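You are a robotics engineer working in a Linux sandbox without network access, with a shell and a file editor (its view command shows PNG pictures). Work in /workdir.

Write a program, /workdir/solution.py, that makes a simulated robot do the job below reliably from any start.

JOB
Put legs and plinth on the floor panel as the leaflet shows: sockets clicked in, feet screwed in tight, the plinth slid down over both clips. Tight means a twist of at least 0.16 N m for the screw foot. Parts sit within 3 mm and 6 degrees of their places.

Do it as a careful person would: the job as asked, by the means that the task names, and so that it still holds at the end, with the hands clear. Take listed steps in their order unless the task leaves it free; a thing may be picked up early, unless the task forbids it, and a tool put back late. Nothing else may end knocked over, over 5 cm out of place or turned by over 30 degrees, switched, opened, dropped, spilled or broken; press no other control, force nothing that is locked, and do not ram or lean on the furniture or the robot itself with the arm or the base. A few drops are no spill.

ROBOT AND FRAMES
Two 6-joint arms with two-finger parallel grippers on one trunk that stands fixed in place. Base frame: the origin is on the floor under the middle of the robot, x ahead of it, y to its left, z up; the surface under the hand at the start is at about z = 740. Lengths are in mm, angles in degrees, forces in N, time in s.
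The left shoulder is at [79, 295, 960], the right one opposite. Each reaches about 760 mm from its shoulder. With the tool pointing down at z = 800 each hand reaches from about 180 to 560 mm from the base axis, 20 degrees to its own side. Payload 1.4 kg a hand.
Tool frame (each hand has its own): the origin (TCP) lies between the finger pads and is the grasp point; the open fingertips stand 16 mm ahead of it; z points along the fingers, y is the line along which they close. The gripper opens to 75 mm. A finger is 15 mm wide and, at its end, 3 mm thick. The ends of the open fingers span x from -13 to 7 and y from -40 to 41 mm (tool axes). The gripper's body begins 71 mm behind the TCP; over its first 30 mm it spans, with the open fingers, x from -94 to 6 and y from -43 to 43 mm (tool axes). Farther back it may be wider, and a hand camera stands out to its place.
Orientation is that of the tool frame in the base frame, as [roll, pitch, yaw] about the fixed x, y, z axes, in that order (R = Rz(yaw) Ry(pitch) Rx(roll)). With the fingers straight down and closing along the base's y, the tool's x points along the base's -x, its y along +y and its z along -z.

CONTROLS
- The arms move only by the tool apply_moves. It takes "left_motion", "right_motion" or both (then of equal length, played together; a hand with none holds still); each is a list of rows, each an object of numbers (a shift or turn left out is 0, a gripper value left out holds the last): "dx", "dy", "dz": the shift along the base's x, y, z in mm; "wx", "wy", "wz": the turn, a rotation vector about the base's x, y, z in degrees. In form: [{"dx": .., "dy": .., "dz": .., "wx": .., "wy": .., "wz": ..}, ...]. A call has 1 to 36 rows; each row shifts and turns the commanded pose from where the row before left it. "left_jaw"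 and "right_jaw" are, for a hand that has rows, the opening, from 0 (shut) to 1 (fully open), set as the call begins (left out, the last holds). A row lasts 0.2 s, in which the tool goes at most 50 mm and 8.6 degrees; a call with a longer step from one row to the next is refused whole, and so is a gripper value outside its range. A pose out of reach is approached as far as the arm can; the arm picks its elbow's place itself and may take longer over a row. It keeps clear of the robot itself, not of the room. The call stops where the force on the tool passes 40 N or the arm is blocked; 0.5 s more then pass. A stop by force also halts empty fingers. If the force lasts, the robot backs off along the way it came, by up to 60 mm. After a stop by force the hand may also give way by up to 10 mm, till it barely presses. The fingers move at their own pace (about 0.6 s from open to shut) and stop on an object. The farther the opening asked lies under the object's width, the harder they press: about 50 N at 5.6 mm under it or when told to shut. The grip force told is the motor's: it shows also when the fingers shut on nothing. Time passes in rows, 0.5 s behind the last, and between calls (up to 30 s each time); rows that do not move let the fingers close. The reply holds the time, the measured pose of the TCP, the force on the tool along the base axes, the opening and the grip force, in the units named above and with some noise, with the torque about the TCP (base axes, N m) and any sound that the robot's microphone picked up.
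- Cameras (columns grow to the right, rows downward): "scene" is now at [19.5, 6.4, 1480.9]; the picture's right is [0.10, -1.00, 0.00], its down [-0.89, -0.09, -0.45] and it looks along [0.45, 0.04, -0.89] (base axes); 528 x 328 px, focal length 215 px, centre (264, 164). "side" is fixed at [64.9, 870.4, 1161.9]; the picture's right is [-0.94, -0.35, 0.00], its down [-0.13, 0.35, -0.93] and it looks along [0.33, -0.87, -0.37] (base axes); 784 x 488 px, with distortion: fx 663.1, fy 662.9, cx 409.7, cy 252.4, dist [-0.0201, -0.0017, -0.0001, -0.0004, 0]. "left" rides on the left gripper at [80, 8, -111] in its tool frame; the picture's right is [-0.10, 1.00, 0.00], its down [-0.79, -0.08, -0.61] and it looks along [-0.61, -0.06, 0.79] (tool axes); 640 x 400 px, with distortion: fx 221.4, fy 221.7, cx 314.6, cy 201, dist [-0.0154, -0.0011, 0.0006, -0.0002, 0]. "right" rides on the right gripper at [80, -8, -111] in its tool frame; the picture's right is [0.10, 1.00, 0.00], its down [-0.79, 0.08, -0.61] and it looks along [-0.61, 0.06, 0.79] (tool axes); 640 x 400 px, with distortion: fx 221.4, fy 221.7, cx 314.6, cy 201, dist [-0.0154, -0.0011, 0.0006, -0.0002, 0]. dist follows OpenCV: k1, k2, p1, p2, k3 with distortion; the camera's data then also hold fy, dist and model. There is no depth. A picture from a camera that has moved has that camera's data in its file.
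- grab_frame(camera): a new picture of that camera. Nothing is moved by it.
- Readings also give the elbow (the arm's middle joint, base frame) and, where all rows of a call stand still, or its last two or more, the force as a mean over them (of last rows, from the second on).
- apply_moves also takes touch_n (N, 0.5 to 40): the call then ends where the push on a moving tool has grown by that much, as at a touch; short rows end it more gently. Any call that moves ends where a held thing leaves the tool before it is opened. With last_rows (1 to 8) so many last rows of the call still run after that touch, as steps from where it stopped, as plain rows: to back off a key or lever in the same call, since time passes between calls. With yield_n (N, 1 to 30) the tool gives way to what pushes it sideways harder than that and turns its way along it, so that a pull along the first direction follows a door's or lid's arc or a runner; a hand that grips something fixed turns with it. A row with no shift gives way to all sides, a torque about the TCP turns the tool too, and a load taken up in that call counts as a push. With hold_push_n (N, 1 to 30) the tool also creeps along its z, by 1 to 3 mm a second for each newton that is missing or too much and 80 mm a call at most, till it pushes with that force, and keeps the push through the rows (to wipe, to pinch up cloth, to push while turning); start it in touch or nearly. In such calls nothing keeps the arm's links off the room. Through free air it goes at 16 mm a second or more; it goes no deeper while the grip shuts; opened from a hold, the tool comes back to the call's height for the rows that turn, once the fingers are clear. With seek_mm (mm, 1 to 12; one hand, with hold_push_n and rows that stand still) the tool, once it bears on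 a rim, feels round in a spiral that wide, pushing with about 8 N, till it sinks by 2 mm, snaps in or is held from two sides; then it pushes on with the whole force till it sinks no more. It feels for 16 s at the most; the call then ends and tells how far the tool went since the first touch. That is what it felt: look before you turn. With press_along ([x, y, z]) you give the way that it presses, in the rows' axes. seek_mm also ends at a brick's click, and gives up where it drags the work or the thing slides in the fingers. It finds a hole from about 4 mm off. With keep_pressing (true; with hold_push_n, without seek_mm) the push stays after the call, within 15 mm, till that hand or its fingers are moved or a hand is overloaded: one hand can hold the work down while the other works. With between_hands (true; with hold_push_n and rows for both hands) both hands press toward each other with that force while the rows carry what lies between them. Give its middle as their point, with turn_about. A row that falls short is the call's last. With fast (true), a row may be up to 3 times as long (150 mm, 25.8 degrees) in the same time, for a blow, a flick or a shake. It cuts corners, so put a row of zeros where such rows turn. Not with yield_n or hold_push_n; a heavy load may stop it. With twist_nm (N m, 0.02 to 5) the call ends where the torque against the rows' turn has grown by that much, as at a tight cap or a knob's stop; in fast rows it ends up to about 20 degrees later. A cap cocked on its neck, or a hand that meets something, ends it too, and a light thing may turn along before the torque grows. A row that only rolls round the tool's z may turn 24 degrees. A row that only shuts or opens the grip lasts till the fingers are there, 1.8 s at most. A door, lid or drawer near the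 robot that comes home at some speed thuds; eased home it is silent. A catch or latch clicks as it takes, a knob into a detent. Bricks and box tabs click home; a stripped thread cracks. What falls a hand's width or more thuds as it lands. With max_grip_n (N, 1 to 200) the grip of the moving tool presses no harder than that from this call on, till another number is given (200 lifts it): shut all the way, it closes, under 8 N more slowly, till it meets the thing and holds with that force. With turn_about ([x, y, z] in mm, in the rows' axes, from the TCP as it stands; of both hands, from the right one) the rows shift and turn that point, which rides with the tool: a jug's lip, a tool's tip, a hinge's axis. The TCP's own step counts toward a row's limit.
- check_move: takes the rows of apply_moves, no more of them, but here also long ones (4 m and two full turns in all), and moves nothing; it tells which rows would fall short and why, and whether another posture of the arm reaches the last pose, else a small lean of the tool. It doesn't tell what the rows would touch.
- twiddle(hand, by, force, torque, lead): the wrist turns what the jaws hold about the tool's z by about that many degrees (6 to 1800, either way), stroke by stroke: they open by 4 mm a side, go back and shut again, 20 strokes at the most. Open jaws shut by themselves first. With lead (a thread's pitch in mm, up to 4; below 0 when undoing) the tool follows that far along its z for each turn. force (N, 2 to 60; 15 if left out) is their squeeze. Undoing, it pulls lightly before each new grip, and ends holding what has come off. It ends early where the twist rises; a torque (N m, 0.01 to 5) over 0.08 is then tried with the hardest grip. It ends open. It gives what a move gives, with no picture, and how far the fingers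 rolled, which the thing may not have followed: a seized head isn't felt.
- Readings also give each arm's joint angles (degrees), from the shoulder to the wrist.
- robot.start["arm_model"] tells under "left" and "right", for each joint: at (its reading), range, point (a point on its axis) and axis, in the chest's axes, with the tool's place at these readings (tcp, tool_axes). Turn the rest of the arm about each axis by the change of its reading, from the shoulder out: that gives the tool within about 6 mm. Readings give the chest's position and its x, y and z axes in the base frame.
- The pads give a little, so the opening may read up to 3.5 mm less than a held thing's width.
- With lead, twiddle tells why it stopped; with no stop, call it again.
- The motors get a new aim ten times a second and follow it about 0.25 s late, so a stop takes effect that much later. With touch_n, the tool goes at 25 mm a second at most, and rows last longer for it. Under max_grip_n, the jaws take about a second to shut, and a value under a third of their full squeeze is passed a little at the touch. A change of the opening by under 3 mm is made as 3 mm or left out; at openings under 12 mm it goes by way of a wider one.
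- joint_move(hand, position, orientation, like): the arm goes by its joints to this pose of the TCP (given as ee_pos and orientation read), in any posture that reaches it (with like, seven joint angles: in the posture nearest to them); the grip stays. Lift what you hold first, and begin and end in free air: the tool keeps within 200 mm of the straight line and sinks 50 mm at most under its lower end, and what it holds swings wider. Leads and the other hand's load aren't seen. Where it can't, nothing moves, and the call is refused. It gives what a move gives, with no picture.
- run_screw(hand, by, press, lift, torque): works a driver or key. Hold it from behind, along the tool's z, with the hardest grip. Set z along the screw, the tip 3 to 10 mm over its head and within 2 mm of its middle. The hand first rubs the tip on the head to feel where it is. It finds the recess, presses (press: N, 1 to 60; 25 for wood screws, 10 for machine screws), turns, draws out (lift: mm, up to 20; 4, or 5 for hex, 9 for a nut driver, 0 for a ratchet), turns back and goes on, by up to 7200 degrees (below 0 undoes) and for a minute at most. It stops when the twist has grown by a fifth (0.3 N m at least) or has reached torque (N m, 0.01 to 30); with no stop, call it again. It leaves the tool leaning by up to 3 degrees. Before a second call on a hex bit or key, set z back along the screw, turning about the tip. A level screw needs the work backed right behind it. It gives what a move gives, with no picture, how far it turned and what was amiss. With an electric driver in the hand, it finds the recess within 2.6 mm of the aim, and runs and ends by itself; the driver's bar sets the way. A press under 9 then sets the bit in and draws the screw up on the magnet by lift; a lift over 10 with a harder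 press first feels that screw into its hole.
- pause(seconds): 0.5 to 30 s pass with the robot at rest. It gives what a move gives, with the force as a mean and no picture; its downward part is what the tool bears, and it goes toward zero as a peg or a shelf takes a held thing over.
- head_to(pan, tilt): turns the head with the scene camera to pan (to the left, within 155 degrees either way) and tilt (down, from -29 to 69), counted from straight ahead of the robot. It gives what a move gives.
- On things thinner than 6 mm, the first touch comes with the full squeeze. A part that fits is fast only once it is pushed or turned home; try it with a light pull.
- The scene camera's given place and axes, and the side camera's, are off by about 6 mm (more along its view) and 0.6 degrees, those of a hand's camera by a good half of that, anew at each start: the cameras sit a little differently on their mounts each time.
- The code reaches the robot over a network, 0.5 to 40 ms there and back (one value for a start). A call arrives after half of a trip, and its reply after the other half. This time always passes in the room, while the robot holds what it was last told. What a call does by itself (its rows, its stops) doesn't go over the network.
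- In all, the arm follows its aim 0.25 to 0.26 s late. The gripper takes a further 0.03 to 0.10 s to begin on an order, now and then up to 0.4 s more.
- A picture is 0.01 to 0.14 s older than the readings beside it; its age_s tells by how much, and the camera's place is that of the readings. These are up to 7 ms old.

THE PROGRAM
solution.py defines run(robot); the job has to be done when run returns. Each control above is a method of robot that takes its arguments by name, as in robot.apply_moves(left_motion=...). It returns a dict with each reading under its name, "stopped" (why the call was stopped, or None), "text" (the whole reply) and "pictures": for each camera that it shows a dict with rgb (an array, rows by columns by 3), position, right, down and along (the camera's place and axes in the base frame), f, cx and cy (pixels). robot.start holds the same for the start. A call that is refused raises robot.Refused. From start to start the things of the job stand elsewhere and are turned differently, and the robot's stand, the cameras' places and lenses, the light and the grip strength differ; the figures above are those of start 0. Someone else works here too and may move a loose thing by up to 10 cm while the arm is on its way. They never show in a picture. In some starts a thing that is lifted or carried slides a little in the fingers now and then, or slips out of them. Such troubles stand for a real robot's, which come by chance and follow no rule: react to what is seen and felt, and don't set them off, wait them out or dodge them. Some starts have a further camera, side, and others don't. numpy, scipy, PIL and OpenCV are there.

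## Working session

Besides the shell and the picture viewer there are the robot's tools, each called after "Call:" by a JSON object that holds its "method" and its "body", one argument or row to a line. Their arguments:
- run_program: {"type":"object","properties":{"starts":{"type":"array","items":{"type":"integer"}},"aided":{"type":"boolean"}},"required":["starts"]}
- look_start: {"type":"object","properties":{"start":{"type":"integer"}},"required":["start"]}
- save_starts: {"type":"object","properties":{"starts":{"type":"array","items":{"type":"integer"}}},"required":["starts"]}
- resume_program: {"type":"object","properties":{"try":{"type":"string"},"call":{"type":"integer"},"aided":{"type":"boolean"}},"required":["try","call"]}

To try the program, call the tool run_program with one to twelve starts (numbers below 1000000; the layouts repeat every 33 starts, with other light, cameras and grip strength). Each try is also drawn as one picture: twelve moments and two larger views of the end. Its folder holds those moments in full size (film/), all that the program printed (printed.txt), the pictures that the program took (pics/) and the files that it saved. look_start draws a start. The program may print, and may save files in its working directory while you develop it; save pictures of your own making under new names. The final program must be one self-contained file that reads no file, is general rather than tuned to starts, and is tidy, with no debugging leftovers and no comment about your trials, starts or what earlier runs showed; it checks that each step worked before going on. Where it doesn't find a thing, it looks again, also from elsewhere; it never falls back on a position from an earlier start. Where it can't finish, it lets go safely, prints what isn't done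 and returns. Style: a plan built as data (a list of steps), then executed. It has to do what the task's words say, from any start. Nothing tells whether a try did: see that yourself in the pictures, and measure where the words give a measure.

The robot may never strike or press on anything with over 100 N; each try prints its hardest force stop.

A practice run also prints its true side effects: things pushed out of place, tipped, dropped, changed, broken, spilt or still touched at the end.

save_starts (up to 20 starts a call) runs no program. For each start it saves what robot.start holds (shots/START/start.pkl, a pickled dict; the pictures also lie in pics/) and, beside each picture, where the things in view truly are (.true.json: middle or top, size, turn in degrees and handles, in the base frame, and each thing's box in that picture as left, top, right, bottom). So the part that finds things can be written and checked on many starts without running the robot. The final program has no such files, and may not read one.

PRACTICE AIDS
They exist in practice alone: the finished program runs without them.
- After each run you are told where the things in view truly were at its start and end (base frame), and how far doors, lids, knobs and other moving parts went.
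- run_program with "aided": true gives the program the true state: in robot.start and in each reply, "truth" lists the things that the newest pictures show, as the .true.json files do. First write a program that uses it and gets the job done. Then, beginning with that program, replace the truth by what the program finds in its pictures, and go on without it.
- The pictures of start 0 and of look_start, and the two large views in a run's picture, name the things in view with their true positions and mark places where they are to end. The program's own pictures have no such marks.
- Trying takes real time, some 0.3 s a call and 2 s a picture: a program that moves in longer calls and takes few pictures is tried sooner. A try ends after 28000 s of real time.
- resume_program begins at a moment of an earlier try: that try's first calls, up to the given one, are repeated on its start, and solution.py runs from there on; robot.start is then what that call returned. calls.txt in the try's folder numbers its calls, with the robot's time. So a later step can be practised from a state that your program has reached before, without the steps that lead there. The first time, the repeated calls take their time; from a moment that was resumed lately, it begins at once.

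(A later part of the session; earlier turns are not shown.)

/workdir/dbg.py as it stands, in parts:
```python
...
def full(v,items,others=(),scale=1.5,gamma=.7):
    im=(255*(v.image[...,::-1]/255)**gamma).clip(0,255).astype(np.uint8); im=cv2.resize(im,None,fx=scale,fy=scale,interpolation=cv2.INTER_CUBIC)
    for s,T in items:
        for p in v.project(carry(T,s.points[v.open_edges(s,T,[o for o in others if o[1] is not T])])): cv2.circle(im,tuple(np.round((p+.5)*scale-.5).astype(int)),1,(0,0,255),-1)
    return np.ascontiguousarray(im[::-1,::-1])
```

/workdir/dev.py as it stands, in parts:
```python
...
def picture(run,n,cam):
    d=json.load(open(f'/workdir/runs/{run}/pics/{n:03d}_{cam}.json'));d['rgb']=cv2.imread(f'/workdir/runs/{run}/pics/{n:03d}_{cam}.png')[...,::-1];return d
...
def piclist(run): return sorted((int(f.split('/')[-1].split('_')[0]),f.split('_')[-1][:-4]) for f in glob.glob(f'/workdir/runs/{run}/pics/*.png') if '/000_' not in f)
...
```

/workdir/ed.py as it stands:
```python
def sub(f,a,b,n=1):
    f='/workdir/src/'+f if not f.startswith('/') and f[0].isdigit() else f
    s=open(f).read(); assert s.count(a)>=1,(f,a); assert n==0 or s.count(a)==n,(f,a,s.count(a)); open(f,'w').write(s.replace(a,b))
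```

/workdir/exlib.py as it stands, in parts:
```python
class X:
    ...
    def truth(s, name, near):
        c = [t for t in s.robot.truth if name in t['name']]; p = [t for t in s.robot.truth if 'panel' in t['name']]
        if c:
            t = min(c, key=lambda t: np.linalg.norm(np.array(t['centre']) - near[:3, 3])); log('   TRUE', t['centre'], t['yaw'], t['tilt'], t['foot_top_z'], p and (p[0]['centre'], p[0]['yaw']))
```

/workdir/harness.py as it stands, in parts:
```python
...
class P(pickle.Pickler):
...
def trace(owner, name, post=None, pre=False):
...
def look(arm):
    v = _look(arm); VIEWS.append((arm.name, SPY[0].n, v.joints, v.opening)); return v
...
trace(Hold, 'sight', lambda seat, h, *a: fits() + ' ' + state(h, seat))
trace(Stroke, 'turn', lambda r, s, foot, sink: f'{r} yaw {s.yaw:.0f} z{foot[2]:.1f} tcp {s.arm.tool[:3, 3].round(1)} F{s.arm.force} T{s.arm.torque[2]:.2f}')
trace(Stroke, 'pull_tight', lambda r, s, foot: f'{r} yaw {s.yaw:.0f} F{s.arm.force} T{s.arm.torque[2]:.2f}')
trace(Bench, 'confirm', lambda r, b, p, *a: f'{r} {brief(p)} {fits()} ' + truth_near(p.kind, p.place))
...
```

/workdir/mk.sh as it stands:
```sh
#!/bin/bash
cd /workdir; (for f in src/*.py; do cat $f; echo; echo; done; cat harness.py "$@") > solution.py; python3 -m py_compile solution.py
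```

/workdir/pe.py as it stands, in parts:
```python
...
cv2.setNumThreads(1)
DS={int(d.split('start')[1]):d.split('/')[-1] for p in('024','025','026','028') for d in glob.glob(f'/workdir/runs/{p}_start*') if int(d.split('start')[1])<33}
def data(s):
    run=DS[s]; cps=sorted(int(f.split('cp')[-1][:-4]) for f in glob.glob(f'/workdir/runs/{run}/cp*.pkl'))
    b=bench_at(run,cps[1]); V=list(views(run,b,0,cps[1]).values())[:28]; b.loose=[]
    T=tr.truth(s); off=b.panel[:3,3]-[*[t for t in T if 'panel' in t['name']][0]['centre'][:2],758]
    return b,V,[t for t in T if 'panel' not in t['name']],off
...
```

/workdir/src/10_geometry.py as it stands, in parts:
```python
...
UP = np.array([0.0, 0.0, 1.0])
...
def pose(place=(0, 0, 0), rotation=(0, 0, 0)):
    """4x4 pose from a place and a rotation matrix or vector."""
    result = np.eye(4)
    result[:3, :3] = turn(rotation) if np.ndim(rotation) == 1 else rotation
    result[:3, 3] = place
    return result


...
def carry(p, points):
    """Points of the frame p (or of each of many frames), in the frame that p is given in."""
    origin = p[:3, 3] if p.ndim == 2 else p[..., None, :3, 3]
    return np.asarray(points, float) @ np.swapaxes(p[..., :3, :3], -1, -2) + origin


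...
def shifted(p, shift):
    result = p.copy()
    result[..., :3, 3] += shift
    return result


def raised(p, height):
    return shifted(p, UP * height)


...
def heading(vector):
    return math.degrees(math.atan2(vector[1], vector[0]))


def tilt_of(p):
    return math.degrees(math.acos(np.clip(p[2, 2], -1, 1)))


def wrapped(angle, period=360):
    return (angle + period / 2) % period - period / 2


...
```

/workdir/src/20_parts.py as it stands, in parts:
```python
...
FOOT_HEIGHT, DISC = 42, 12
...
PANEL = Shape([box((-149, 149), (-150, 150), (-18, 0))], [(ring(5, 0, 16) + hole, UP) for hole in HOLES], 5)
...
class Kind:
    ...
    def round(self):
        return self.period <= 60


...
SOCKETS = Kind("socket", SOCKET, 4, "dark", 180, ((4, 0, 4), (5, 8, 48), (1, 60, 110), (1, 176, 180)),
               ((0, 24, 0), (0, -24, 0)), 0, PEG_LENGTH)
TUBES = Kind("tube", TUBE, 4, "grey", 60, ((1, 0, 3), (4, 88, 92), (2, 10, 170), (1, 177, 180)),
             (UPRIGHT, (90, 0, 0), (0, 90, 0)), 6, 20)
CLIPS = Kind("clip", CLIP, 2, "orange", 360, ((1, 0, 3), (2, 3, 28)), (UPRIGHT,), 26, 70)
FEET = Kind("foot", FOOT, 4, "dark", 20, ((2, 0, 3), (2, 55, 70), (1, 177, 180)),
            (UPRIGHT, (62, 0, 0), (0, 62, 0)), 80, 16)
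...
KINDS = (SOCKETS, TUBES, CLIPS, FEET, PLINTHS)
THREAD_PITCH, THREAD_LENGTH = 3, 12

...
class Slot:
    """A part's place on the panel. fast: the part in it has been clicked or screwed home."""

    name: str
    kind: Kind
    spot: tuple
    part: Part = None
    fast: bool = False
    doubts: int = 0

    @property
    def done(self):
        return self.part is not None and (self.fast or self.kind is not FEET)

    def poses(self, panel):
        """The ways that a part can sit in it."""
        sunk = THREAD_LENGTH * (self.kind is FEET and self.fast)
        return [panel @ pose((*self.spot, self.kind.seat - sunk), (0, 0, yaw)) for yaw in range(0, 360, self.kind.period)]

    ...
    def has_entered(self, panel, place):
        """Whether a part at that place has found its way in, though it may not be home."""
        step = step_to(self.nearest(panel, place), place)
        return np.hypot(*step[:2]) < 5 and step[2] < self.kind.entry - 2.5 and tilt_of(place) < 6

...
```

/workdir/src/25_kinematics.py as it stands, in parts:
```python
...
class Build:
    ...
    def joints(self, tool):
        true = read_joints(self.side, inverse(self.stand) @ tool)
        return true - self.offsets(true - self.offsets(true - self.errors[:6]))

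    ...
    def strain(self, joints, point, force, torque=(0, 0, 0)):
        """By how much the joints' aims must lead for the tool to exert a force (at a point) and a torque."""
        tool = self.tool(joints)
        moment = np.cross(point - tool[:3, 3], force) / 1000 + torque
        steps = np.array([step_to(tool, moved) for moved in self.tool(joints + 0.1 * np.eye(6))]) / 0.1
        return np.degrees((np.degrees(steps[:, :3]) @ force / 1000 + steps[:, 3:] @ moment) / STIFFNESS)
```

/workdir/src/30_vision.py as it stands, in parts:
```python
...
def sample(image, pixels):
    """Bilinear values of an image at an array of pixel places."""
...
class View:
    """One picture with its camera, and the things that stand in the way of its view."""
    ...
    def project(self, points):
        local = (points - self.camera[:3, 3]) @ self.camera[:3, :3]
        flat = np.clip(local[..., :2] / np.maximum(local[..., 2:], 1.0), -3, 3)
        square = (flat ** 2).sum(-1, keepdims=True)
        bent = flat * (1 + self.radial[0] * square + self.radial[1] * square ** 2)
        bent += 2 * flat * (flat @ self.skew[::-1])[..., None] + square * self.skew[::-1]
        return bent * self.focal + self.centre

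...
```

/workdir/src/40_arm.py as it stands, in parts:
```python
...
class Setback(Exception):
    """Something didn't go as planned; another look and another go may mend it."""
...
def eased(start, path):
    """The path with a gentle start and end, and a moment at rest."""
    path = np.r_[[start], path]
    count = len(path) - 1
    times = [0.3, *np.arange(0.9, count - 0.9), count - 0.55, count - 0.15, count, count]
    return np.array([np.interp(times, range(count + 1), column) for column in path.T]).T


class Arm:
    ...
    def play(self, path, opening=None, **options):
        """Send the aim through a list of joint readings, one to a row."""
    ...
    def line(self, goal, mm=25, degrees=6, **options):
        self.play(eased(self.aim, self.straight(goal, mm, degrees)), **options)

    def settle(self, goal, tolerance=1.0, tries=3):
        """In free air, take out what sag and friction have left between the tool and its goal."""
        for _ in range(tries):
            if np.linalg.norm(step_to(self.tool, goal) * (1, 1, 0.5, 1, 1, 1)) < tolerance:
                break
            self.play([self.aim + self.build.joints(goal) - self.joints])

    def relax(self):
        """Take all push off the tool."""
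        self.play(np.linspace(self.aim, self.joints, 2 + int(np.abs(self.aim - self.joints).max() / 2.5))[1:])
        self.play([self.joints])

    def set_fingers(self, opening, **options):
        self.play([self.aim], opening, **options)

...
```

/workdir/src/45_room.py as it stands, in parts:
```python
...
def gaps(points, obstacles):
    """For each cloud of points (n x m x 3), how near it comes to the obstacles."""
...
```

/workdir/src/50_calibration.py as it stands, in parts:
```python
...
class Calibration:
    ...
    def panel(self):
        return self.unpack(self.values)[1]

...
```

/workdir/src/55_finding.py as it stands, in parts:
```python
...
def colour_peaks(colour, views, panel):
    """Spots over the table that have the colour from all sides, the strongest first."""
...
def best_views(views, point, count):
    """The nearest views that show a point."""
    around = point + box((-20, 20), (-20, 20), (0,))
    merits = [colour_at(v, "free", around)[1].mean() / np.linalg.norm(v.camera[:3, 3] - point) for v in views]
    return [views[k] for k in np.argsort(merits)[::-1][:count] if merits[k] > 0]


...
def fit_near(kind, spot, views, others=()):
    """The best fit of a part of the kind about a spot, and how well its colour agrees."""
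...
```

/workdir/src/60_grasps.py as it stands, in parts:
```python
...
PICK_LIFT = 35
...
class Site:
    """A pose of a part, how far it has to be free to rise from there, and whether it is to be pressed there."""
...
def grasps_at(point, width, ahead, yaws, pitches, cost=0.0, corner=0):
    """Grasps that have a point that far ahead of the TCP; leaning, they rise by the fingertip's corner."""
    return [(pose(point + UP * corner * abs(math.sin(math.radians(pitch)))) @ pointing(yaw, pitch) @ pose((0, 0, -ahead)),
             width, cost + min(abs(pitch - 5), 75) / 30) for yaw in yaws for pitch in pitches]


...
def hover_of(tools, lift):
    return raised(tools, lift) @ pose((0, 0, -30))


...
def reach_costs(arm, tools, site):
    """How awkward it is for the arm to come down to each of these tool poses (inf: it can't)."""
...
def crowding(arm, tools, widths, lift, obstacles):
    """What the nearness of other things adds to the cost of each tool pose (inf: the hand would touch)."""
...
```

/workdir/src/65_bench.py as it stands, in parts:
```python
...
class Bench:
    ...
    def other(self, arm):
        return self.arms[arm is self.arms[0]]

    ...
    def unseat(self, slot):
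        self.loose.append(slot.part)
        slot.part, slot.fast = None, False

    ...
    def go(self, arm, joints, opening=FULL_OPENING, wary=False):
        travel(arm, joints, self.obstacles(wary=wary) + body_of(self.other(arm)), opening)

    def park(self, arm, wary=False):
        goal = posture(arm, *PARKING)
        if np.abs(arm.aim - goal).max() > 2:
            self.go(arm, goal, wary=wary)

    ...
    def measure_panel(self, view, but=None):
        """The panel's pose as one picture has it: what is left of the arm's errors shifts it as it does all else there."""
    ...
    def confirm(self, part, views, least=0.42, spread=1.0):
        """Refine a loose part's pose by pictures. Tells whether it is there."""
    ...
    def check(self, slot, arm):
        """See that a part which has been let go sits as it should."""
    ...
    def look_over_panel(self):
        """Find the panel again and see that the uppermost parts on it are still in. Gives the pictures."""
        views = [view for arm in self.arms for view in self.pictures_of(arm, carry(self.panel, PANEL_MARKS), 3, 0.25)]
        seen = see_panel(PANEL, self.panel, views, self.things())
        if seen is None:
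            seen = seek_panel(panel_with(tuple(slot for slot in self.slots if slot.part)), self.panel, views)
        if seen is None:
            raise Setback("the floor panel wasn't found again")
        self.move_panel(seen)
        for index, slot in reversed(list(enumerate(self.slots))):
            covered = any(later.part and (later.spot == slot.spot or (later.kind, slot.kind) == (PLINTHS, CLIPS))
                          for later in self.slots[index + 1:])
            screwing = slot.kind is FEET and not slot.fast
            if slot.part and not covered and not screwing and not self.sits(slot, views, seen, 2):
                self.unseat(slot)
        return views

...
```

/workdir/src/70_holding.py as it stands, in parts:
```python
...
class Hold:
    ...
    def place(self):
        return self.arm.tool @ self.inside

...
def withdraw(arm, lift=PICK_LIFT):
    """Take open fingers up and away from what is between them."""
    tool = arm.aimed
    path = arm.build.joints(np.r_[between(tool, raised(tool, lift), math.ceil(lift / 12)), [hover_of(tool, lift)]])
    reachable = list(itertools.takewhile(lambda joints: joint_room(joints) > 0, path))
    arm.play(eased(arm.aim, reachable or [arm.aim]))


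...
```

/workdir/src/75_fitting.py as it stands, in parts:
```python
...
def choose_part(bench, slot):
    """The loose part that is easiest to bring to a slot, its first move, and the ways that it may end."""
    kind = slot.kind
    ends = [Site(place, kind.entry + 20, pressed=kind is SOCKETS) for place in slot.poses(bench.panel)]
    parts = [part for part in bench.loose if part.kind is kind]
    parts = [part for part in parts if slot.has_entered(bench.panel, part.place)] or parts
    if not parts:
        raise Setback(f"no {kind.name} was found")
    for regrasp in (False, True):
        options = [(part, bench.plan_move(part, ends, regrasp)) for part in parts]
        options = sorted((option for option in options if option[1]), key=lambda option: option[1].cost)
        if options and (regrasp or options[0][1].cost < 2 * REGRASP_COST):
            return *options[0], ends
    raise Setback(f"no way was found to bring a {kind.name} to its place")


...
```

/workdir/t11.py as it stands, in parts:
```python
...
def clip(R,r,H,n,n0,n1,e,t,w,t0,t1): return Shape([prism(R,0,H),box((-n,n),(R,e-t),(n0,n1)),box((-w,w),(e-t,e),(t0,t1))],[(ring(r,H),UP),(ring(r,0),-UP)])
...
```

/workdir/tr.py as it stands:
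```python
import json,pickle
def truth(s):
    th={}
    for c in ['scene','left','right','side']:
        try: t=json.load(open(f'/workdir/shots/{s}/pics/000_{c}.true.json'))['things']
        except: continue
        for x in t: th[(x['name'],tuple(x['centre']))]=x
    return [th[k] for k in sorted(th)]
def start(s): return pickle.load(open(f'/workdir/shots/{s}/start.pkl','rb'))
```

```bash
cd /workdir; tail -30 runs/028_start32/trace.txt | cut -c1-200; cat src/78_screwing.py | sed -n 1,60p
```

```text
473 831.2 r 1 {'right_jaw': 0.99} [433.0, -59.6, 883.4] F [0.2, 0.2, -0.5] T [-0.05, -0.02, 0.01] o 73.6  
474 833.4 r 8  [428.4, -64.5, 947.3] F [-3.5, -2.3, -0.3] T [-0.01, -0.05, -0.01] o 73.6  
476 838.6 r 19 {'right_jaw': 0.88} [443.4, -75.3, 952.9] F [0.6, -0.6, -0.2] T [0.02, 0.01, -0.01] o 65.6  
478 840.9 r 6  [441.7, -66.8, 923.6] F [0.7, 0.2, 0.7] T [0.01, 0.0, 0.0] o 65.6  
479 843.0 r 8  [441.0, -65.6, 889.7] F [0.6, -0.4, 0.2] T [0.02, 0.02, 0.01] o 65.6  
480 843.8 r 1  [440.3, -64.2, 886.5] F [-3.7, -3.0, -0.7] T [0.01, -0.01, 0.03] o 65.6  
481 844.5 r 1  [441.8, -63.7, 887.0] F [-0.3, -0.6, -0.1] T [0.02, 0.01, 0.02] o 65.6  
482 848.7 r 18 {'fast': 1, 'max_grip_n': 10, 'right_jaw': 0.0} [436.6, -51.9, 880.7] F [-4.0, -1.8, -0.6] T [0.09, -0.11, 0.05] o 52.7  
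483 852.6 r 17 {'fast': 1, 'right_jaw': 0.88} [439.9, -65.4, 886.9] F [-1.0, -0.1, -0.3] T [-0.01, -0.02, 0.02] o 65.7  
484 856.8 r 18 {'fast': 1, 'max_grip_n': 10, 'right_jaw': 0.0} [437.3, -51.8, 882.0] F [-1.2, -0.2, 1.2] T [0.07, -0.08, 0.03] o 52.7  
485 860.5 r 16 {'fast': 1, 'right_jaw': 0.88} [439.6, -66.0, 885.0] F [-2.2, -1.2, -0.8] T [0.01, 0.02, 0.0] o 65.7  
486 864.7 r 18 {'fast': 1, 'max_grip_n': 10, 'right_jaw': 0.0} [435.6, -51.7, 878.1] F [-0.5, -0.8, 0.1] T [0.1, -0.01, 0.05] o 52.8  
487 868.5 r 16 {'fast': 1, 'right_jaw': 0.88} [439.7, -64.7, 883.9] F [-2.8, -2.5, -0.8] T [0.04, 0.0, -0.02] o 65.8  
488 872.7 r 18 {'fast': 1, 'max_grip_n': 10, 'right_jaw': 0.0} [436.1, -51.8, 878.2] F [-1.6, -1.0, 0.0] T [0.09, -0.02, 0.04] o 52.8  
489 876.5 r 16 {'fast': 1, 'right_jaw': 0.88} [440.5, -65.7, 883.0] F [-1.0, -0.5, -0.5] T [-0.01, -0.02, 0.01] o 65.8  
490 880.6 r 18 {'fast': 1, 'max_grip_n': 10, 'right_jaw': 0.0} [437.1, -51.7, 877.9] F [-1.8, -1.0, -0.8] T [0.09, -0.08, 0.03] o 53.0  
491 884.4 r 16 {'fast': 1, 'right_jaw': 0.88} [440.3, -64.3, 881.4] F [2.7, 2.6, 0.4] T [-0.01, 0.01, -0.06] o 66.0  
492 888.5 r 18 {'fast': 1, 'max_grip_n': 10, 'right_jaw': 0.0} [436.0, -52.3, 874.6] F [-0.8, 0.0, 0.3] T [0.07, 0.0, 0.02] o 53.0  
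493 892.3 r 16 {'fast': 1, 'right_jaw': 0.88} [440.7, -65.4, 879.9] F [-4.2, -0.9, -0.4] T [0.0, -0.03, -0.02] o 66.0  
494 896.4 r 18 {'fast': 1, 'max_grip_n': 10, 'right_jaw': 0.0} [436.1, -51.3, 872.8] F [-0.4, -0.1, -0.2] T [0.07, -0.05, 0.06] o 53.1  
495 900.2 r 16 {'fast': 1, 'right_jaw': 0.88} [440.5, -65.1, 878.2] F [-0.3, 0.1, 0.0] T [-0.02, -0.03, -0.01] o 66.1  
496 904.6 r 19 {'fast': 1, 'max_grip_n': 10, 'right_jaw': 0.0} [435.9, -51.6, 872.8] F [-0.9, -0.1, 0.7] T [0.05, -0.04, 0.04] o 53.1  
497 908.3 r 16 {'fast': 1, 'right_jaw': 0.88} [440.7, -65.5, 877.8] F [0.0, 0.6, -0.3] T [-0.02, 0.03, -0.05] o 66.1  
498 912.5 r 18 {'fast': 1, 'max_grip_n': 10, 'right_jaw': 0.0} [435.8, -51.8, 872.8] F [-0.3, -0.2, 0.3] T [0.04, -0.08, 0.14] o 53.2  
499 916.2 r 16 {'fast': 1, 'right_jaw': 0.88} [439.8, -64.3, 877.5] F [-0.4, -0.8, 0.0] T [-0.01, -0.05, 0.03] o 66.2  
500 920.4 r 18 {'fast': 1, 'max_grip_n': 10, 'right_jaw': 0.0} [429.1, -48.6, 873.8] F [-1.2, 0.1, 0.6] T [0.03, 0.04, 0.07] o 48.2  
501 921.1 r 1  [426.8, -46.5, 873.7] F [-1.8, -2.1, -0.6] T [-0.02, -0.02, 0.13] o 48.2  
502 921.9 r 1  [426.5, -46.3, 873.9] F [3.0, 1.8, 0.9] T [-0.1, 0.01, 0.05] o 48.2  
503 923.2 r 1 {'right_jaw': 0.88} [426.6, -46.7, 873.7] F [-0.5, 0.4, -0.1] T [0.02, 0.01, 0.05] o 66.2  
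504 925.4 r 8  [419.5, -41.4, 935.9] F [0.4, 0.4, -0.8] T [-0.02, 0.02, 0.02] o 66.2  
# ---------------------------------------------------------------- screwing feet tight

LONGEST_STROKE, TURN_PER_ROW = 200, 16
SLIPPING_GRIP = 10
SNUG, TIGHT = 0.15, 0.45  # N m: where the quick strokes end, and where the last small steps do
DISC_WIDTH, DISC_OPENING = 54, 66


def disc_grasps(foot, pitch, yaws):
    """Tool poses with the fingertips on the rim of the disc of a foot whose origin is at that point."""
    point = foot + UP * (FOOT_HEIGHT - DISC + 3.5)
    return np.array([tool for tool, _, _ in grasps_at(point, DISC_WIDTH, 16, yaws, (pitch,), corner=5)])


@dataclass
class Stroke:
    """A hand's clockwise turn about a foot's axis, from the first yaw to the last."""

    arm: Arm
    pitch: float
    first: float
    last: float

    @property
    def yaw(self):
        middle = (self.first + self.last) / 2
        return middle + wrapped(heading(self.arm.tool[:, 1]) - 90 - middle)

    def aims(self, foot, start, end, push=0.0, sink=0.0):
        count = 1 + math.ceil(abs(end - start) / TURN_PER_ROW)
        tools = shifted(disc_grasps(foot, self.pitch, np.linspace(start, end, count)), np.linspace(0, -sink * UP, count))
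        return np.array([joints + self.arm.build.strain(joints, foot, -UP * push) for joints in self.arm.build.joints(tools)])

    def sweep(self, aims, opening, wait, **options):
        self.arm.play(np.r_[[aims[0]] * wait, eased(aims[0], aims[1:])], opening, fast=True, **options)

    def turn(self, foot, sink):
        """Turn the foot as far as the stroke goes, in a grip so light that it slips before the panel would turn."""
        self.sweep(self.aims(foot, self.yaw, self.last, 1.5, sink), 0, 4, max_grip_n=SLIPPING_GRIP)

    def go_back(self, foot):
        self.sweep(self.aims(foot, self.yaw, self.first), DISC_OPENING, 2)

    def pull_tight(self, foot):
        """Grip harder and turn in small steps. Tells whether the twist has got well over what is asked."""
        arm = self.arm
        arm.set_fingers(0, max_grip_n=2 * SLIPPING_GRIP)
        for _ in range(12):
            before, after = self.aims(foot, self.yaw, self.yaw - 2.5)
            arm.play([arm.aim + after - before] * 2)
            if arm.torque[2] > TIGHT:
                return True
        return False


def choose_stroke(bench, slot):
    yaws, options = np.arange(270, -271, -10), []
    foot = carry(bench.panel, (*slot.spot, FEET.seat - THREAD_LENGTH))
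    for arm, pitch in itertools.product(bench.arms, range(-20, 51, 10)):
        tools = disc_grasps(foot, pitch, yaws)
```

```bash
cd /workdir && cat > src/78_screwing.py <<'E'
# ---------------------------------------------------------------- screwing feet tight

LONGEST_STROKE, TURN_PER_ROW = 200, 16
FREE_TURN = THREAD_TURN - 60
LIGHT_GRIP, FIRM_GRIP = 10, 30  # N: with either, the fingers slip before the panel would turn along
SNUG, TIGHT = 0.12, 0.42  # N m
DISC_WIDTH, DISC_OPENING = 54, 66


def disc_grasps(foot, pitch, yaws):
    """Tool poses with the fingertips on the rim of the disc of a foot whose origin is at that point."""
    point = foot + UP * (FOOT_HEIGHT - DISC + 3.5)
    return np.array([tool for tool, _, _ in grasps_at(point, DISC_WIDTH, 16, yaws, (pitch,), corner=5)])


@dataclass
class Stroke:
    """A hand's clockwise turn about a foot's axis, from the first yaw to the last."""

    arm: Arm
    pitch: float
    first: float
    last: float

    @property
    def yaw(self):
        middle = (self.first + self.last) / 2
        return middle + wrapped(heading(self.arm.tool[:, 1]) - 90 - middle)

    def aims(self, foot, end, push=0.0, sink=0.0):
        count = 1 + max(1, math.ceil(abs(end - self.yaw) / TURN_PER_ROW))
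        tools = disc_grasps(foot, self.pitch, np.linspace(self.yaw, end, count))
        path = self.arm.build.joints(shifted(tools, np.linspace(0, -sink * UP, count)))
        return np.array([joints + self.arm.build.strain(joints, foot, -UP * push) for joints in path])

    def sweep(self, aims, opening, wait, **options):
        self.arm.play(np.r_[[aims[0]] * wait, eased(aims[0], aims[1:])], opening, fast=True, **options)

    def go_back(self, foot):
        self.sweep(self.aims(foot, self.first), DISC_OPENING, 2)

    def spin(self, foot, angle):
        """Turn the foot quickly by that angle, following it down its thread."""
        sink = THREAD_LENGTH * angle / THREAD_TURN
        self.sweep(self.aims(foot, self.yaw - angle, 1.5, sink), 0, 4, max_grip_n=LIGHT_GRIP)

    def pull(self, foot):
        """Turn in small steps till the stroke ends or the twist is well over what is asked. Tells whether it is."""
        arm = self.arm
        arm.set_fingers(0, max_grip_n=FIRM_GRIP)
        for _ in range(LONGEST_STROKE // 6):
            before, after = self.aims(foot, self.yaw - (12 if arm.torque[2] < SNUG else 4))
            arm.play([arm.aim + (after - before) * share for share in (0.5, 1, 1)])
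            if arm.torque[2] > TIGHT or self.yaw < self.last + 6 or abs(arm.opening - DISC_WIDTH) > 5:
                break
        return arm.torque[2] > TIGHT


def choose_stroke(bench, slot):
    yaws, options = np.arange(270, -271, -10), []
    foot = carry(bench.panel, (*slot.spot, FEET.seat - THREAD_LENGTH))
    obstacles = bench.obstacles(slot.part)
    for arm, pitch in itertools.product(bench.arms, range(-20, 51, 10)):
        tools = disc_grasps(foot, pitch, yaws)
        costs = reach_costs(arm, tools, Site(pose(foot)))
        some = np.isfinite(costs)
        costs[some] += crowding(arm, tools[some], np.full(some.sum(), DISC_WIDTH), PICK_LIFT, obstacles)
        for length in range(3, LONGEST_STROKE // 10 + 1):
            means = np.lib.stride_tricks.sliding_window_view(costs, length + 1).mean(1)
            first = means.argmin()
            stroke = Stroke(arm, pitch, yaws[first], yaws[first + length])
            options.append((means[first] + abs(pitch + 5) / 20 + 60 / length, stroke))
    cost, stroke = min(options, key=lambda option: option[0])
    if np.isinf(cost):
        raise Setback(f"{slot.name} can't be turned from anywhere")
    return stroke


def tighten(bench, slot):
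    """Turn a foot stroke by stroke: quickly while it is sure to run free, then feeling for the twist."""
    stroke, part = choose_stroke(bench, slot), slot.part
    arm, sweep = stroke.arm, stroke.first - stroke.last
    bench.park(bench.other(arm))
    hover = hover_of(disc_grasps(part.place[:3, 3], stroke.pitch, [stroke.first])[0], PICK_LIFT)
    bench.go(arm, arm.build.joints(hover), DISC_OPENING)
    view = arm.look()
    bench.measure_panel(view)
    if not bench.confirm(part, [view]) or not slot.has_entered(bench.panel, part.place):
        bench.unseat(slot)
        raise Setback(f"{slot.name} isn't in its tube")
    axis = part.place[:2, 3]

    def foot():
        return np.r_[axis, slot.poses(bench.panel)[0][2, 3]]

    tool = disc_grasps(foot(), stroke.pitch, [stroke.first])[0]
    arm.line(raised(tool, PICK_LIFT))
    arm.line(tool, 10)
    arm.settle(tool)
    for _ in range(math.ceil(1.5 * THREAD_TURN / sweep) + 2):
        angle = min(sweep, FREE_TURN - slot.turned)
        if angle > 0:
            stroke.spin(foot(), angle)
            slot.turned += angle
        if slot.turned >= FREE_TURN and stroke.yaw > stroke.last + 20:
            slot.fast = stroke.pull(foot())
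        if slot.fast or abs(arm.opening - DISC_WIDTH) > 5:
            break
        stroke.go_back(foot())
    part.place = pose(foot())
    arm.relax()
    arm.set_fingers(DISC_OPENING)
    withdraw(arm)
    if not slot.fast:
        raise Setback(f"{slot.name} didn't get tight")
    bench.check(slot, arm)
E
python3 - <<'E'
from ed import sub
sub('20_parts.py',"THREAD_PITCH, THREAD_LENGTH = 3, 12","THREAD_LENGTH, THREAD_TURN = 12, 1440")
sub('20_parts.py','''    """A part's place on the panel. fast: the part in it has been clicked or screwed home."""''','''    """A part's place on the panel. fast: the part in it has been clicked or screwed home; turned: by how far."""''')
sub('20_parts.py',"    doubts: int = 0\n","    turned: float = 0\n    doubts: int = 0\n")
sub('20_parts.py',"sunk = THREAD_LENGTH * (self.kind is FEET and self.fast)","sunk = THREAD_LENGTH * self.turned / THREAD_TURN")
sub('65_bench.py','''            screwing = slot.kind is FEET and not slot.fast
            if slot.part and not covered and not screwing and not self.sits''','''            if slot.part and not covered and not self.sits''')
sub('75_fitting.py','''    ends = [Site(place, kind.entry + 20, pressed=kind is SOCKETS) for place in slot.poses(bench.panel)]
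    parts = [part for part in bench.loose if part.kind is kind]
    parts = [part for part in parts if slot.has_entered(bench.panel, part.place)] or parts
    if not parts:
''','''    parts = [part for part in bench.loose if part.kind is kind and slot.has_entered(bench.panel, part.place)]
    if not parts:
        parts, slot.turned = [part for part in bench.loose if part.kind is kind], 0
    ends = [Site(place, kind.entry + 20, pressed=kind is SOCKETS) for place in slot.poses(bench.panel)]
    if not parts:
''')
sub('harness.py',"trace(Stroke, 'turn', lambda r, s, foot, sink: f'{r} yaw {s.yaw:.0f} z{foot[2]:.1f} tcp {s.arm.tool[:3, 3].round(1)} F{s.arm.force} T{s.arm.torque[2]:.2f}')","trace(Stroke, 'spin', lambda r, s, foot, sink: f'o{s.arm.opening} F{s.arm.force} T{s.arm.torque[2]:.2f}')")
sub('harness.py',"trace(Stroke, 'pull_tight'","trace(Stroke, 'pull'")
sub('pe.py',"('024','025','026','028')","('024','025','026')")
E
cat > q1.py <<'E'
from pe import *
ims=[]
for s in (5,13,4,20):
    b,V,T,off=data(s); t=[t for t in T if 'plinth' in t['name'] and 'short' in t['name']][0]; c=np.array(t['centre'])+off
    for v in best_views(V,c,4):
        ims.append(full(v,[],scale=.62,gamma=.55))
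mos(ims,4)
E
python3 q1.py
```

```text
(no output)
```

View /workdir/v/a.png

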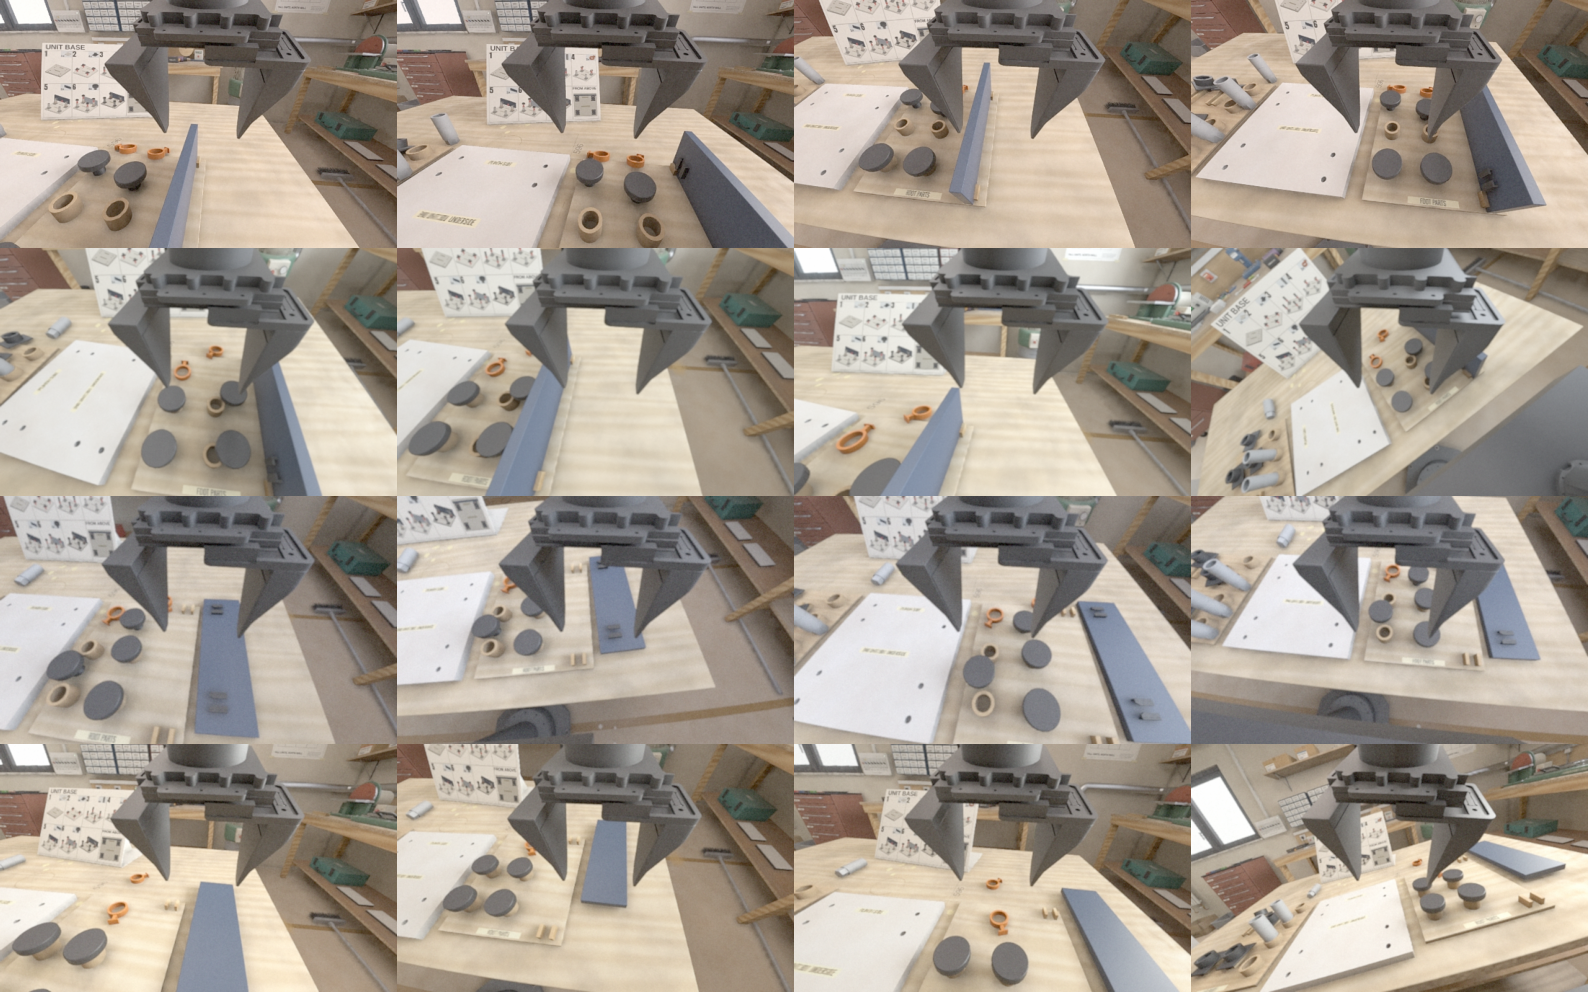

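```bash
cd /workdir && cat > q2.py <<'E'
from pe import *
for s in range(33):
    T=tr.truth(s); p=[t for t in T if 'panel' in t['name']][0]['centre']
    far=sorted([(t['centre'][0]-p[0],t['centre'][1]-p[1],t['name'][-4:]) for t in T])[-2:]
    print(s,p[:2],far,end=' | ' if s%2==0 else '\n')
print()
for s,c,col in ((0,(396,222,795),'grey'),(16,(384,238,795),'grey'),(19,(594,213,794),'grey'),(20,(424,272,795),'grey'),(14,(301,182,774),'grey'),(30,(449,180,774),'grey'),(23,(616,355,763),'dark'),(4,(556,342*-1,756),'orange')):
    b,V,T,off=data(s); P=[p for p in colour_peaks(col,V,b.panel) if gaps(p[None,None],[(PANEL,b.panel)])[0]>3]
    d=[np.linalg.norm((p-off-c)[:2]) for p in P]; k=int(np.argmin(d)); kind={'grey':TUBES,'dark':SOCKETS,'orange':CLIPS}[col]
    f,a=fit_near(kind,P[k],V,[(PANEL,b.panel)])
    print(s,'peaks',len(P),'rank',k,'off',P[k]-off-c,'fit',round(f.support,2),round(a,2),carry(f.place,kind.middle)-off-c,round(tilt_of(f.place)))
E
python3 q2.py
```

```text
0 [418.0, -4.0] [(105.0, -321.0, 'clip'), (135.0, 258.0, 'tube')] | 1 [426.0, -7.0] [(148.0, 289.0, 'tube'), (187.0, -220.0, 'clip')]
2 [410.0, 0.0] [(217.0, -207.0, 'clip'), (235.0, 217.0, 'tube')] | 3 [440.0, 52.0] [(179.0, -296.0, 'clip'), (205.0, 190.0, 'tube')]
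4 [410.0, 0.0] [(146.0, -342.0, 'clip'), (243.0, 170.0, 'tube')] | 5 [460.0, 0.0] [(161.0, -221.0, 'clip'), (176.0, 213.0, 'tube')]
6 [503.0, 3.0] [(197.0, 205.0, 'tube'), (219.0, -233.0, 'clip')] | 7 [410.0, 50.0] [(170.0, 265.0, 'tube'), (217.0, -188.0, 'clip')]
8 [344.0, 105.0] [(162.0, 215.0, 'tube'), (182.0, 382.0, 'cket')] | 9 [510.0, 50.0] [(164.0, 259.0, 'tube'), (250.0, -220.0, 'clip')]
10 [538.0, 44.0] [(170.0, 219.0, 'tube'), (185.0, -216.0, 'clip')] | 11 [437.0, 43.0] [(168.0, 321.0, 'cket'), (195.0, 231.0, 'tube')]
12 [378.0, 0.0] [(159.0, 380.0, 'cket'), (216.0, 282.0, 'tube')] | 13 [424.0, 51.0] [(153.0, -303.0, 'clip'), (223.0, 244.0, 'tube')]
14 [360.0, 50.0] [(196.0, -229.0, 'clip'), (233.0, 242.0, 'tube')] | 15 [450.0, -9.0] [(101.0, 310.0, 'tube'), (133.0, 211.0, 'tube')]
16 [395.0, 0.0] [(149.0, 196.0, 'tube'), (208.0, 324.0, 'cket')] | 17 [460.0, 50.0] [(218.0, 166.0, 'tube'), (251.0, -240.0, 'clip')]
18 [427.0, 45.0] [(147.0, -239.0, 'clip'), (159.0, 226.0, 'tube')] | 19 [523.0, -10.0] [(71.0, 223.0, 'tube'), (76.0, -192.0, 'clip')]
20 [436.0, 47.0] [(271.0, 245.0, 'tube'), (272.0, -259.0, 'clip')] | 21 [334.0, 45.0] [(183.0, 327.0, 'cket'), (219.0, 223.0, 'tube')]
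22 [384.0, -18.0] [(201.0, -247.0, 'clip'), (216.0, 277.0, 'tube')] | 23 [427.0, 48.0] [(189.0, 307.0, 'cket'), (244.0, -229.0, 'clip')]
24 [360.0, 50.0] [(219.0, 234.0, 'tube'), (259.0, -221.0, 'clip')] | 25 [360.0, 50.0] [(192.0, 255.0, 'tube'), (245.0, 316.0, 'tube')]
26 [380.0, 89.0] [(142.0, 352.0, 'cket'), (169.0, 252.0, 'tube')] | 27 [443.0, -53.0] [(164.0, 256.0, 'tube'), (186.0, 350.0, 'cket')]
28 [410.0, 0.0] [(162.0, 201.0, 'tube'), (188.0, -242.0, 'clip')] | 29 [400.0, 43.0] [(121.0, -288.0, 'clip'), (122.0, 334.0, 'cket')]
30 [460.0, 50.0] [(166.0, -203.0, 'clip'), (245.0, 237.0, 'tube')] | 31 [431.0, 43.0] [(97.0, -308.0, 'clip'), (147.0, 416.0, 'cket')]
32 [360.0, 50.0] [(193.0, 270.0, 'tube'), (215.0, -256.0, 'clip')] | 
0 peaks 26 rank 6 off [-1.6  -6.04 22.  ] fit 0.33 0.42 [ 0.24 -1.45 -0.39] 3
16 peaks 24 rank 14 off [-4.67 -0.31 22.  ] fit 0.5 0.57 [ 1.19 -0.82 -1.19] 0
19 peaks 26 rank 4 off [-1.56 -1.06  9.  ] fit 0.28 0.44 [ 5.07 -1.28  5.38] 169
20 peaks 29 rank 6 off [-8.27 -3.85 36.  ] fit 0.19 0.34 [ 6.03 -7.66  8.5 ] 14
14 peaks 25 rank 0 off [ -4.05   1.54 -13.  ] fit 0.43 0.65 [ 1.01 -1.09 -0.46] 93
30 peaks 21 rank 1 off [37.87 87.79 43.  ] fit 0.51 0.5 [48.39 91.43 20.35] 1
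23 peaks 20 rank 9 off [-1.12 -2.97 12.  ] fit 0.25 0.29 [-6.39 -1.93  6.75] 20
4 peaks 2 rank 1 off [20.08  4.61  5.  ] fit 0.33 0.25 [-1.09  2.44 -2.66] 27
```

```bash
cd /workdir && cat > q3.py <<'E'
from pe import *
ims=[]
for s in (0,2,4,8,9,10,13,17,19,20,24,27):
    st=tr.start(s); v=View(st['pictures']['scene']); p=[t for t in tr.truth(s) if 'panel' in t['name']][0]['centre']
    xs,ys=np.meshgrid(np.arange(1000,250,-2.5),np.arange(600,-600,-2.5),indexing='ij')
    im=sample(v.image,v.project(np.stack([xs,ys,np.full_like(xs,740)],-1)))[...,::-1].clip(0,255).astype(np.uint8).copy()
    for x in range(300,1000,100): cv2.line(im,(0,int((1000-x)/2.5)),(8,int((1000-x)/2.5)),(0,0,255),1)
    q=lambda x,y:(int((600-y)/2.5),int((1000-x)/2.5))
    cv2.line(im,q(p[0]+246,p[1]+330),q(p[0]+246,p[1]-330),(0,0,255),1); cv2.putText(im,str(s),(10,20),0,.6,(0,0,255),2)
    ims.append(im)
mos(ims,3)
E
python3 q3.py
```

```text
(no output)
```

View /workdir/v/a.png

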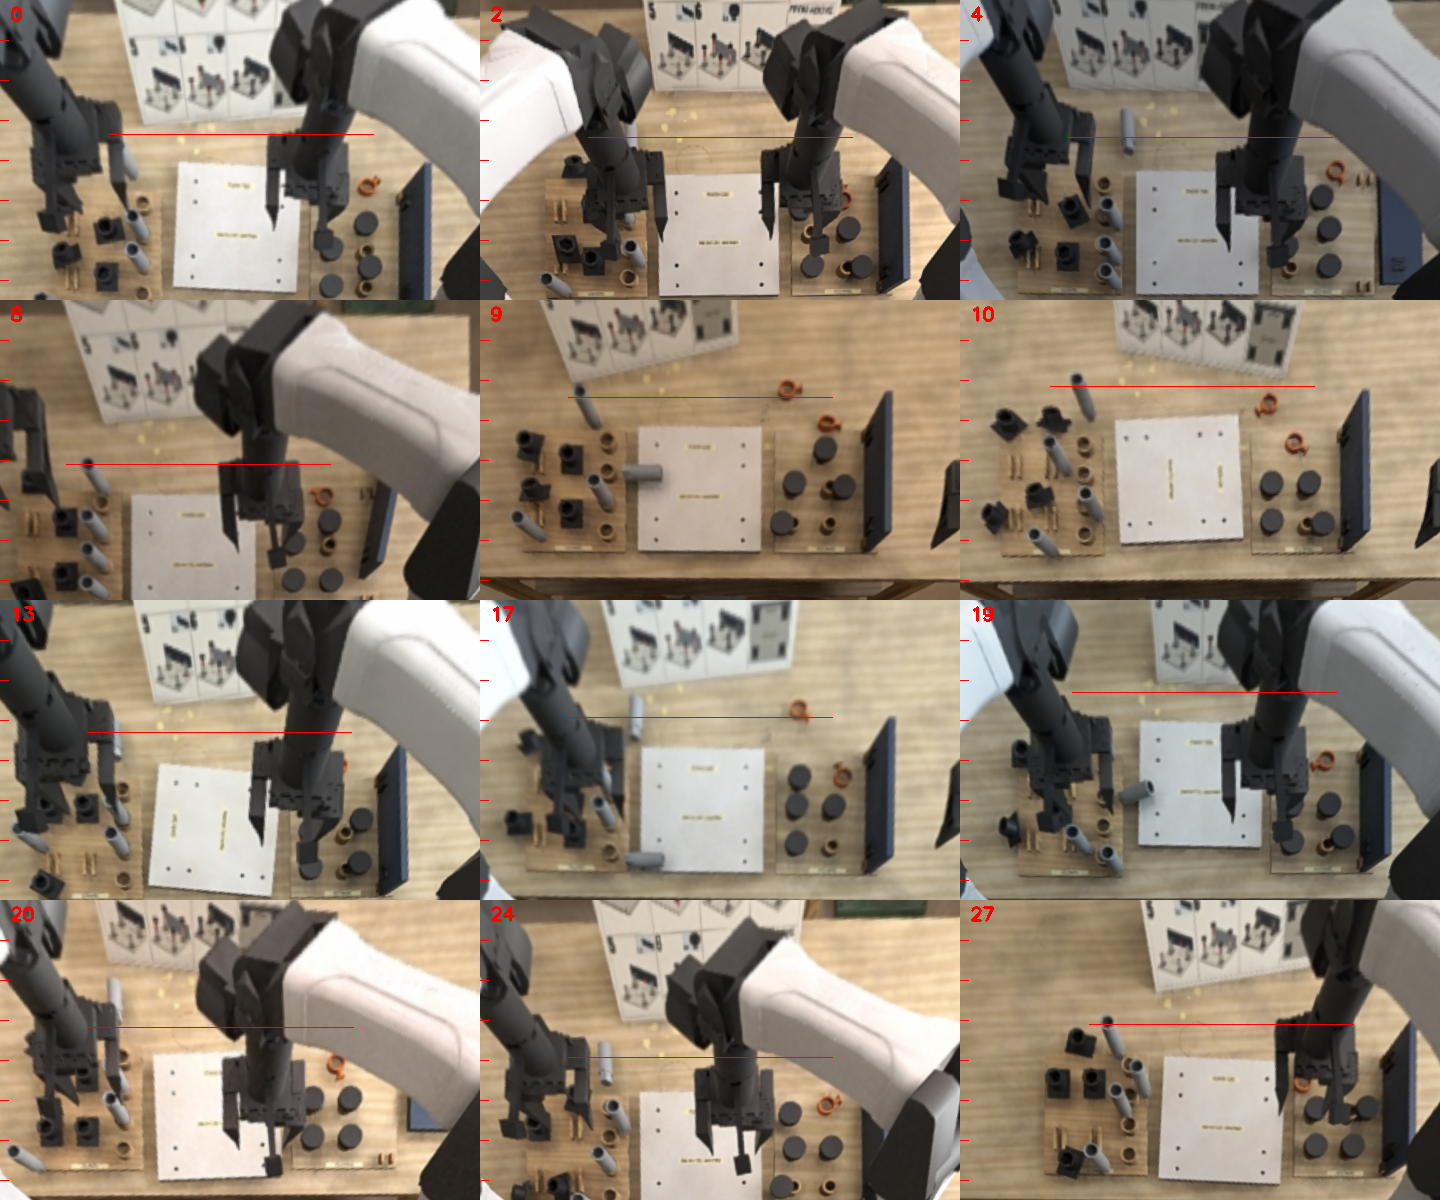

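```bash
cd /workdir && cat > q3.py <<'E'
from pe import *
ims=[]
for s in (0,9,20,19):
    n=[n for n,c in piclist(DS[s]) if c=='scene'][0]; p=picture(DS[s],n,'scene'); ims.append(cv2.resize(p['rgb'][...,::-1],None,fx=1.5,fy=1.5,interpolation=cv2.INTER_CUBIC))
mos(ims,2)
E
python3 q3.py
```

```text
(no output)
```

View /workdir/v/a.png

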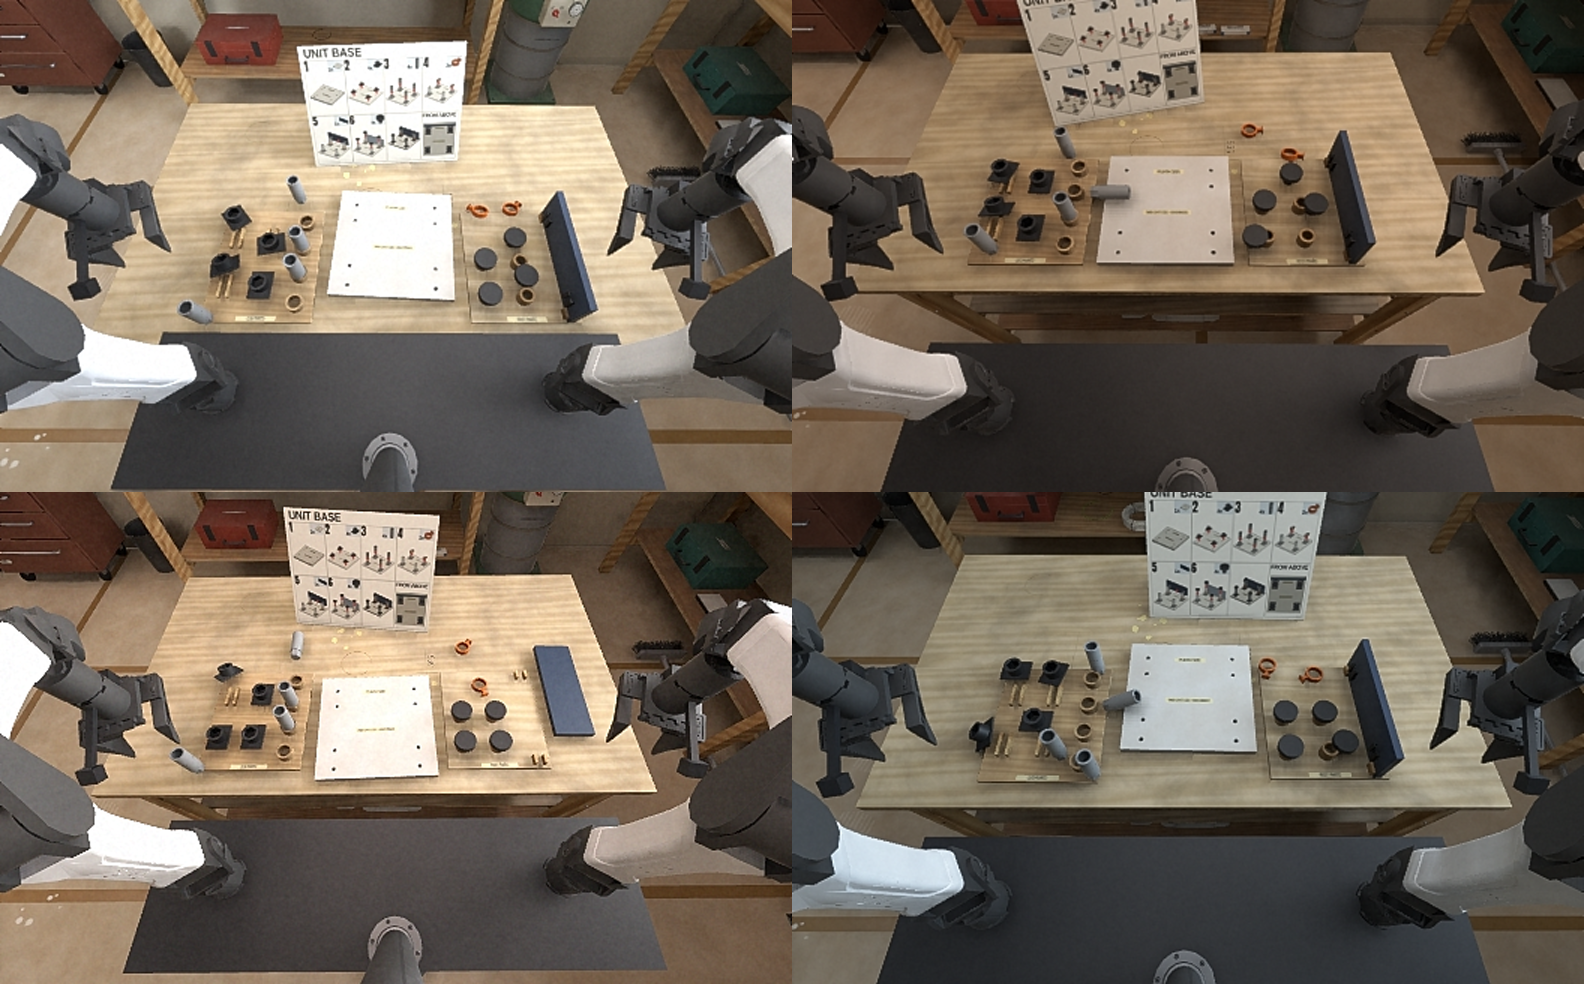

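```bash
cd /workdir && cat > q3.py <<'E'
from pe import *
for s,px in ((0,[(298,42),(466,41),(315,165),(458,160)]),(20,[(283,15),(439,23),(297,132),(428,139)])):
    n=[n for n,c in piclist(DS[s]) if c=='scene'][0]; v=View(picture(DS[s],n,'scene')); px=(np.array(px)+.5)/1.5-.5
    def f(q):
        x,y,yaw,w,d,h=q; P=carry(pose((x,y,740),(0,0,yaw)),[(d,w/2,h),(d,-w/2,h),(0,w/2,0),(0,-w/2,0)]); return (v.project(P)-px).ravel()
    r=least_squares(f,[700,0,0,400,130,270]); print(r.x,r.fun)
E
python3 q3.py
```

```text
[703.01  29.1    1.84 432.79 174.18 256.64] [ 0.16  0.73  0.14 -0.75 -0.18 -0.47 -0.17  0.48]
[822.33 110.64  -4.79 428.62 153.1  267.6 ] [-0.02  0.28 -0.05 -0.28  0.03 -0.3   0.06  0.3 ]
```

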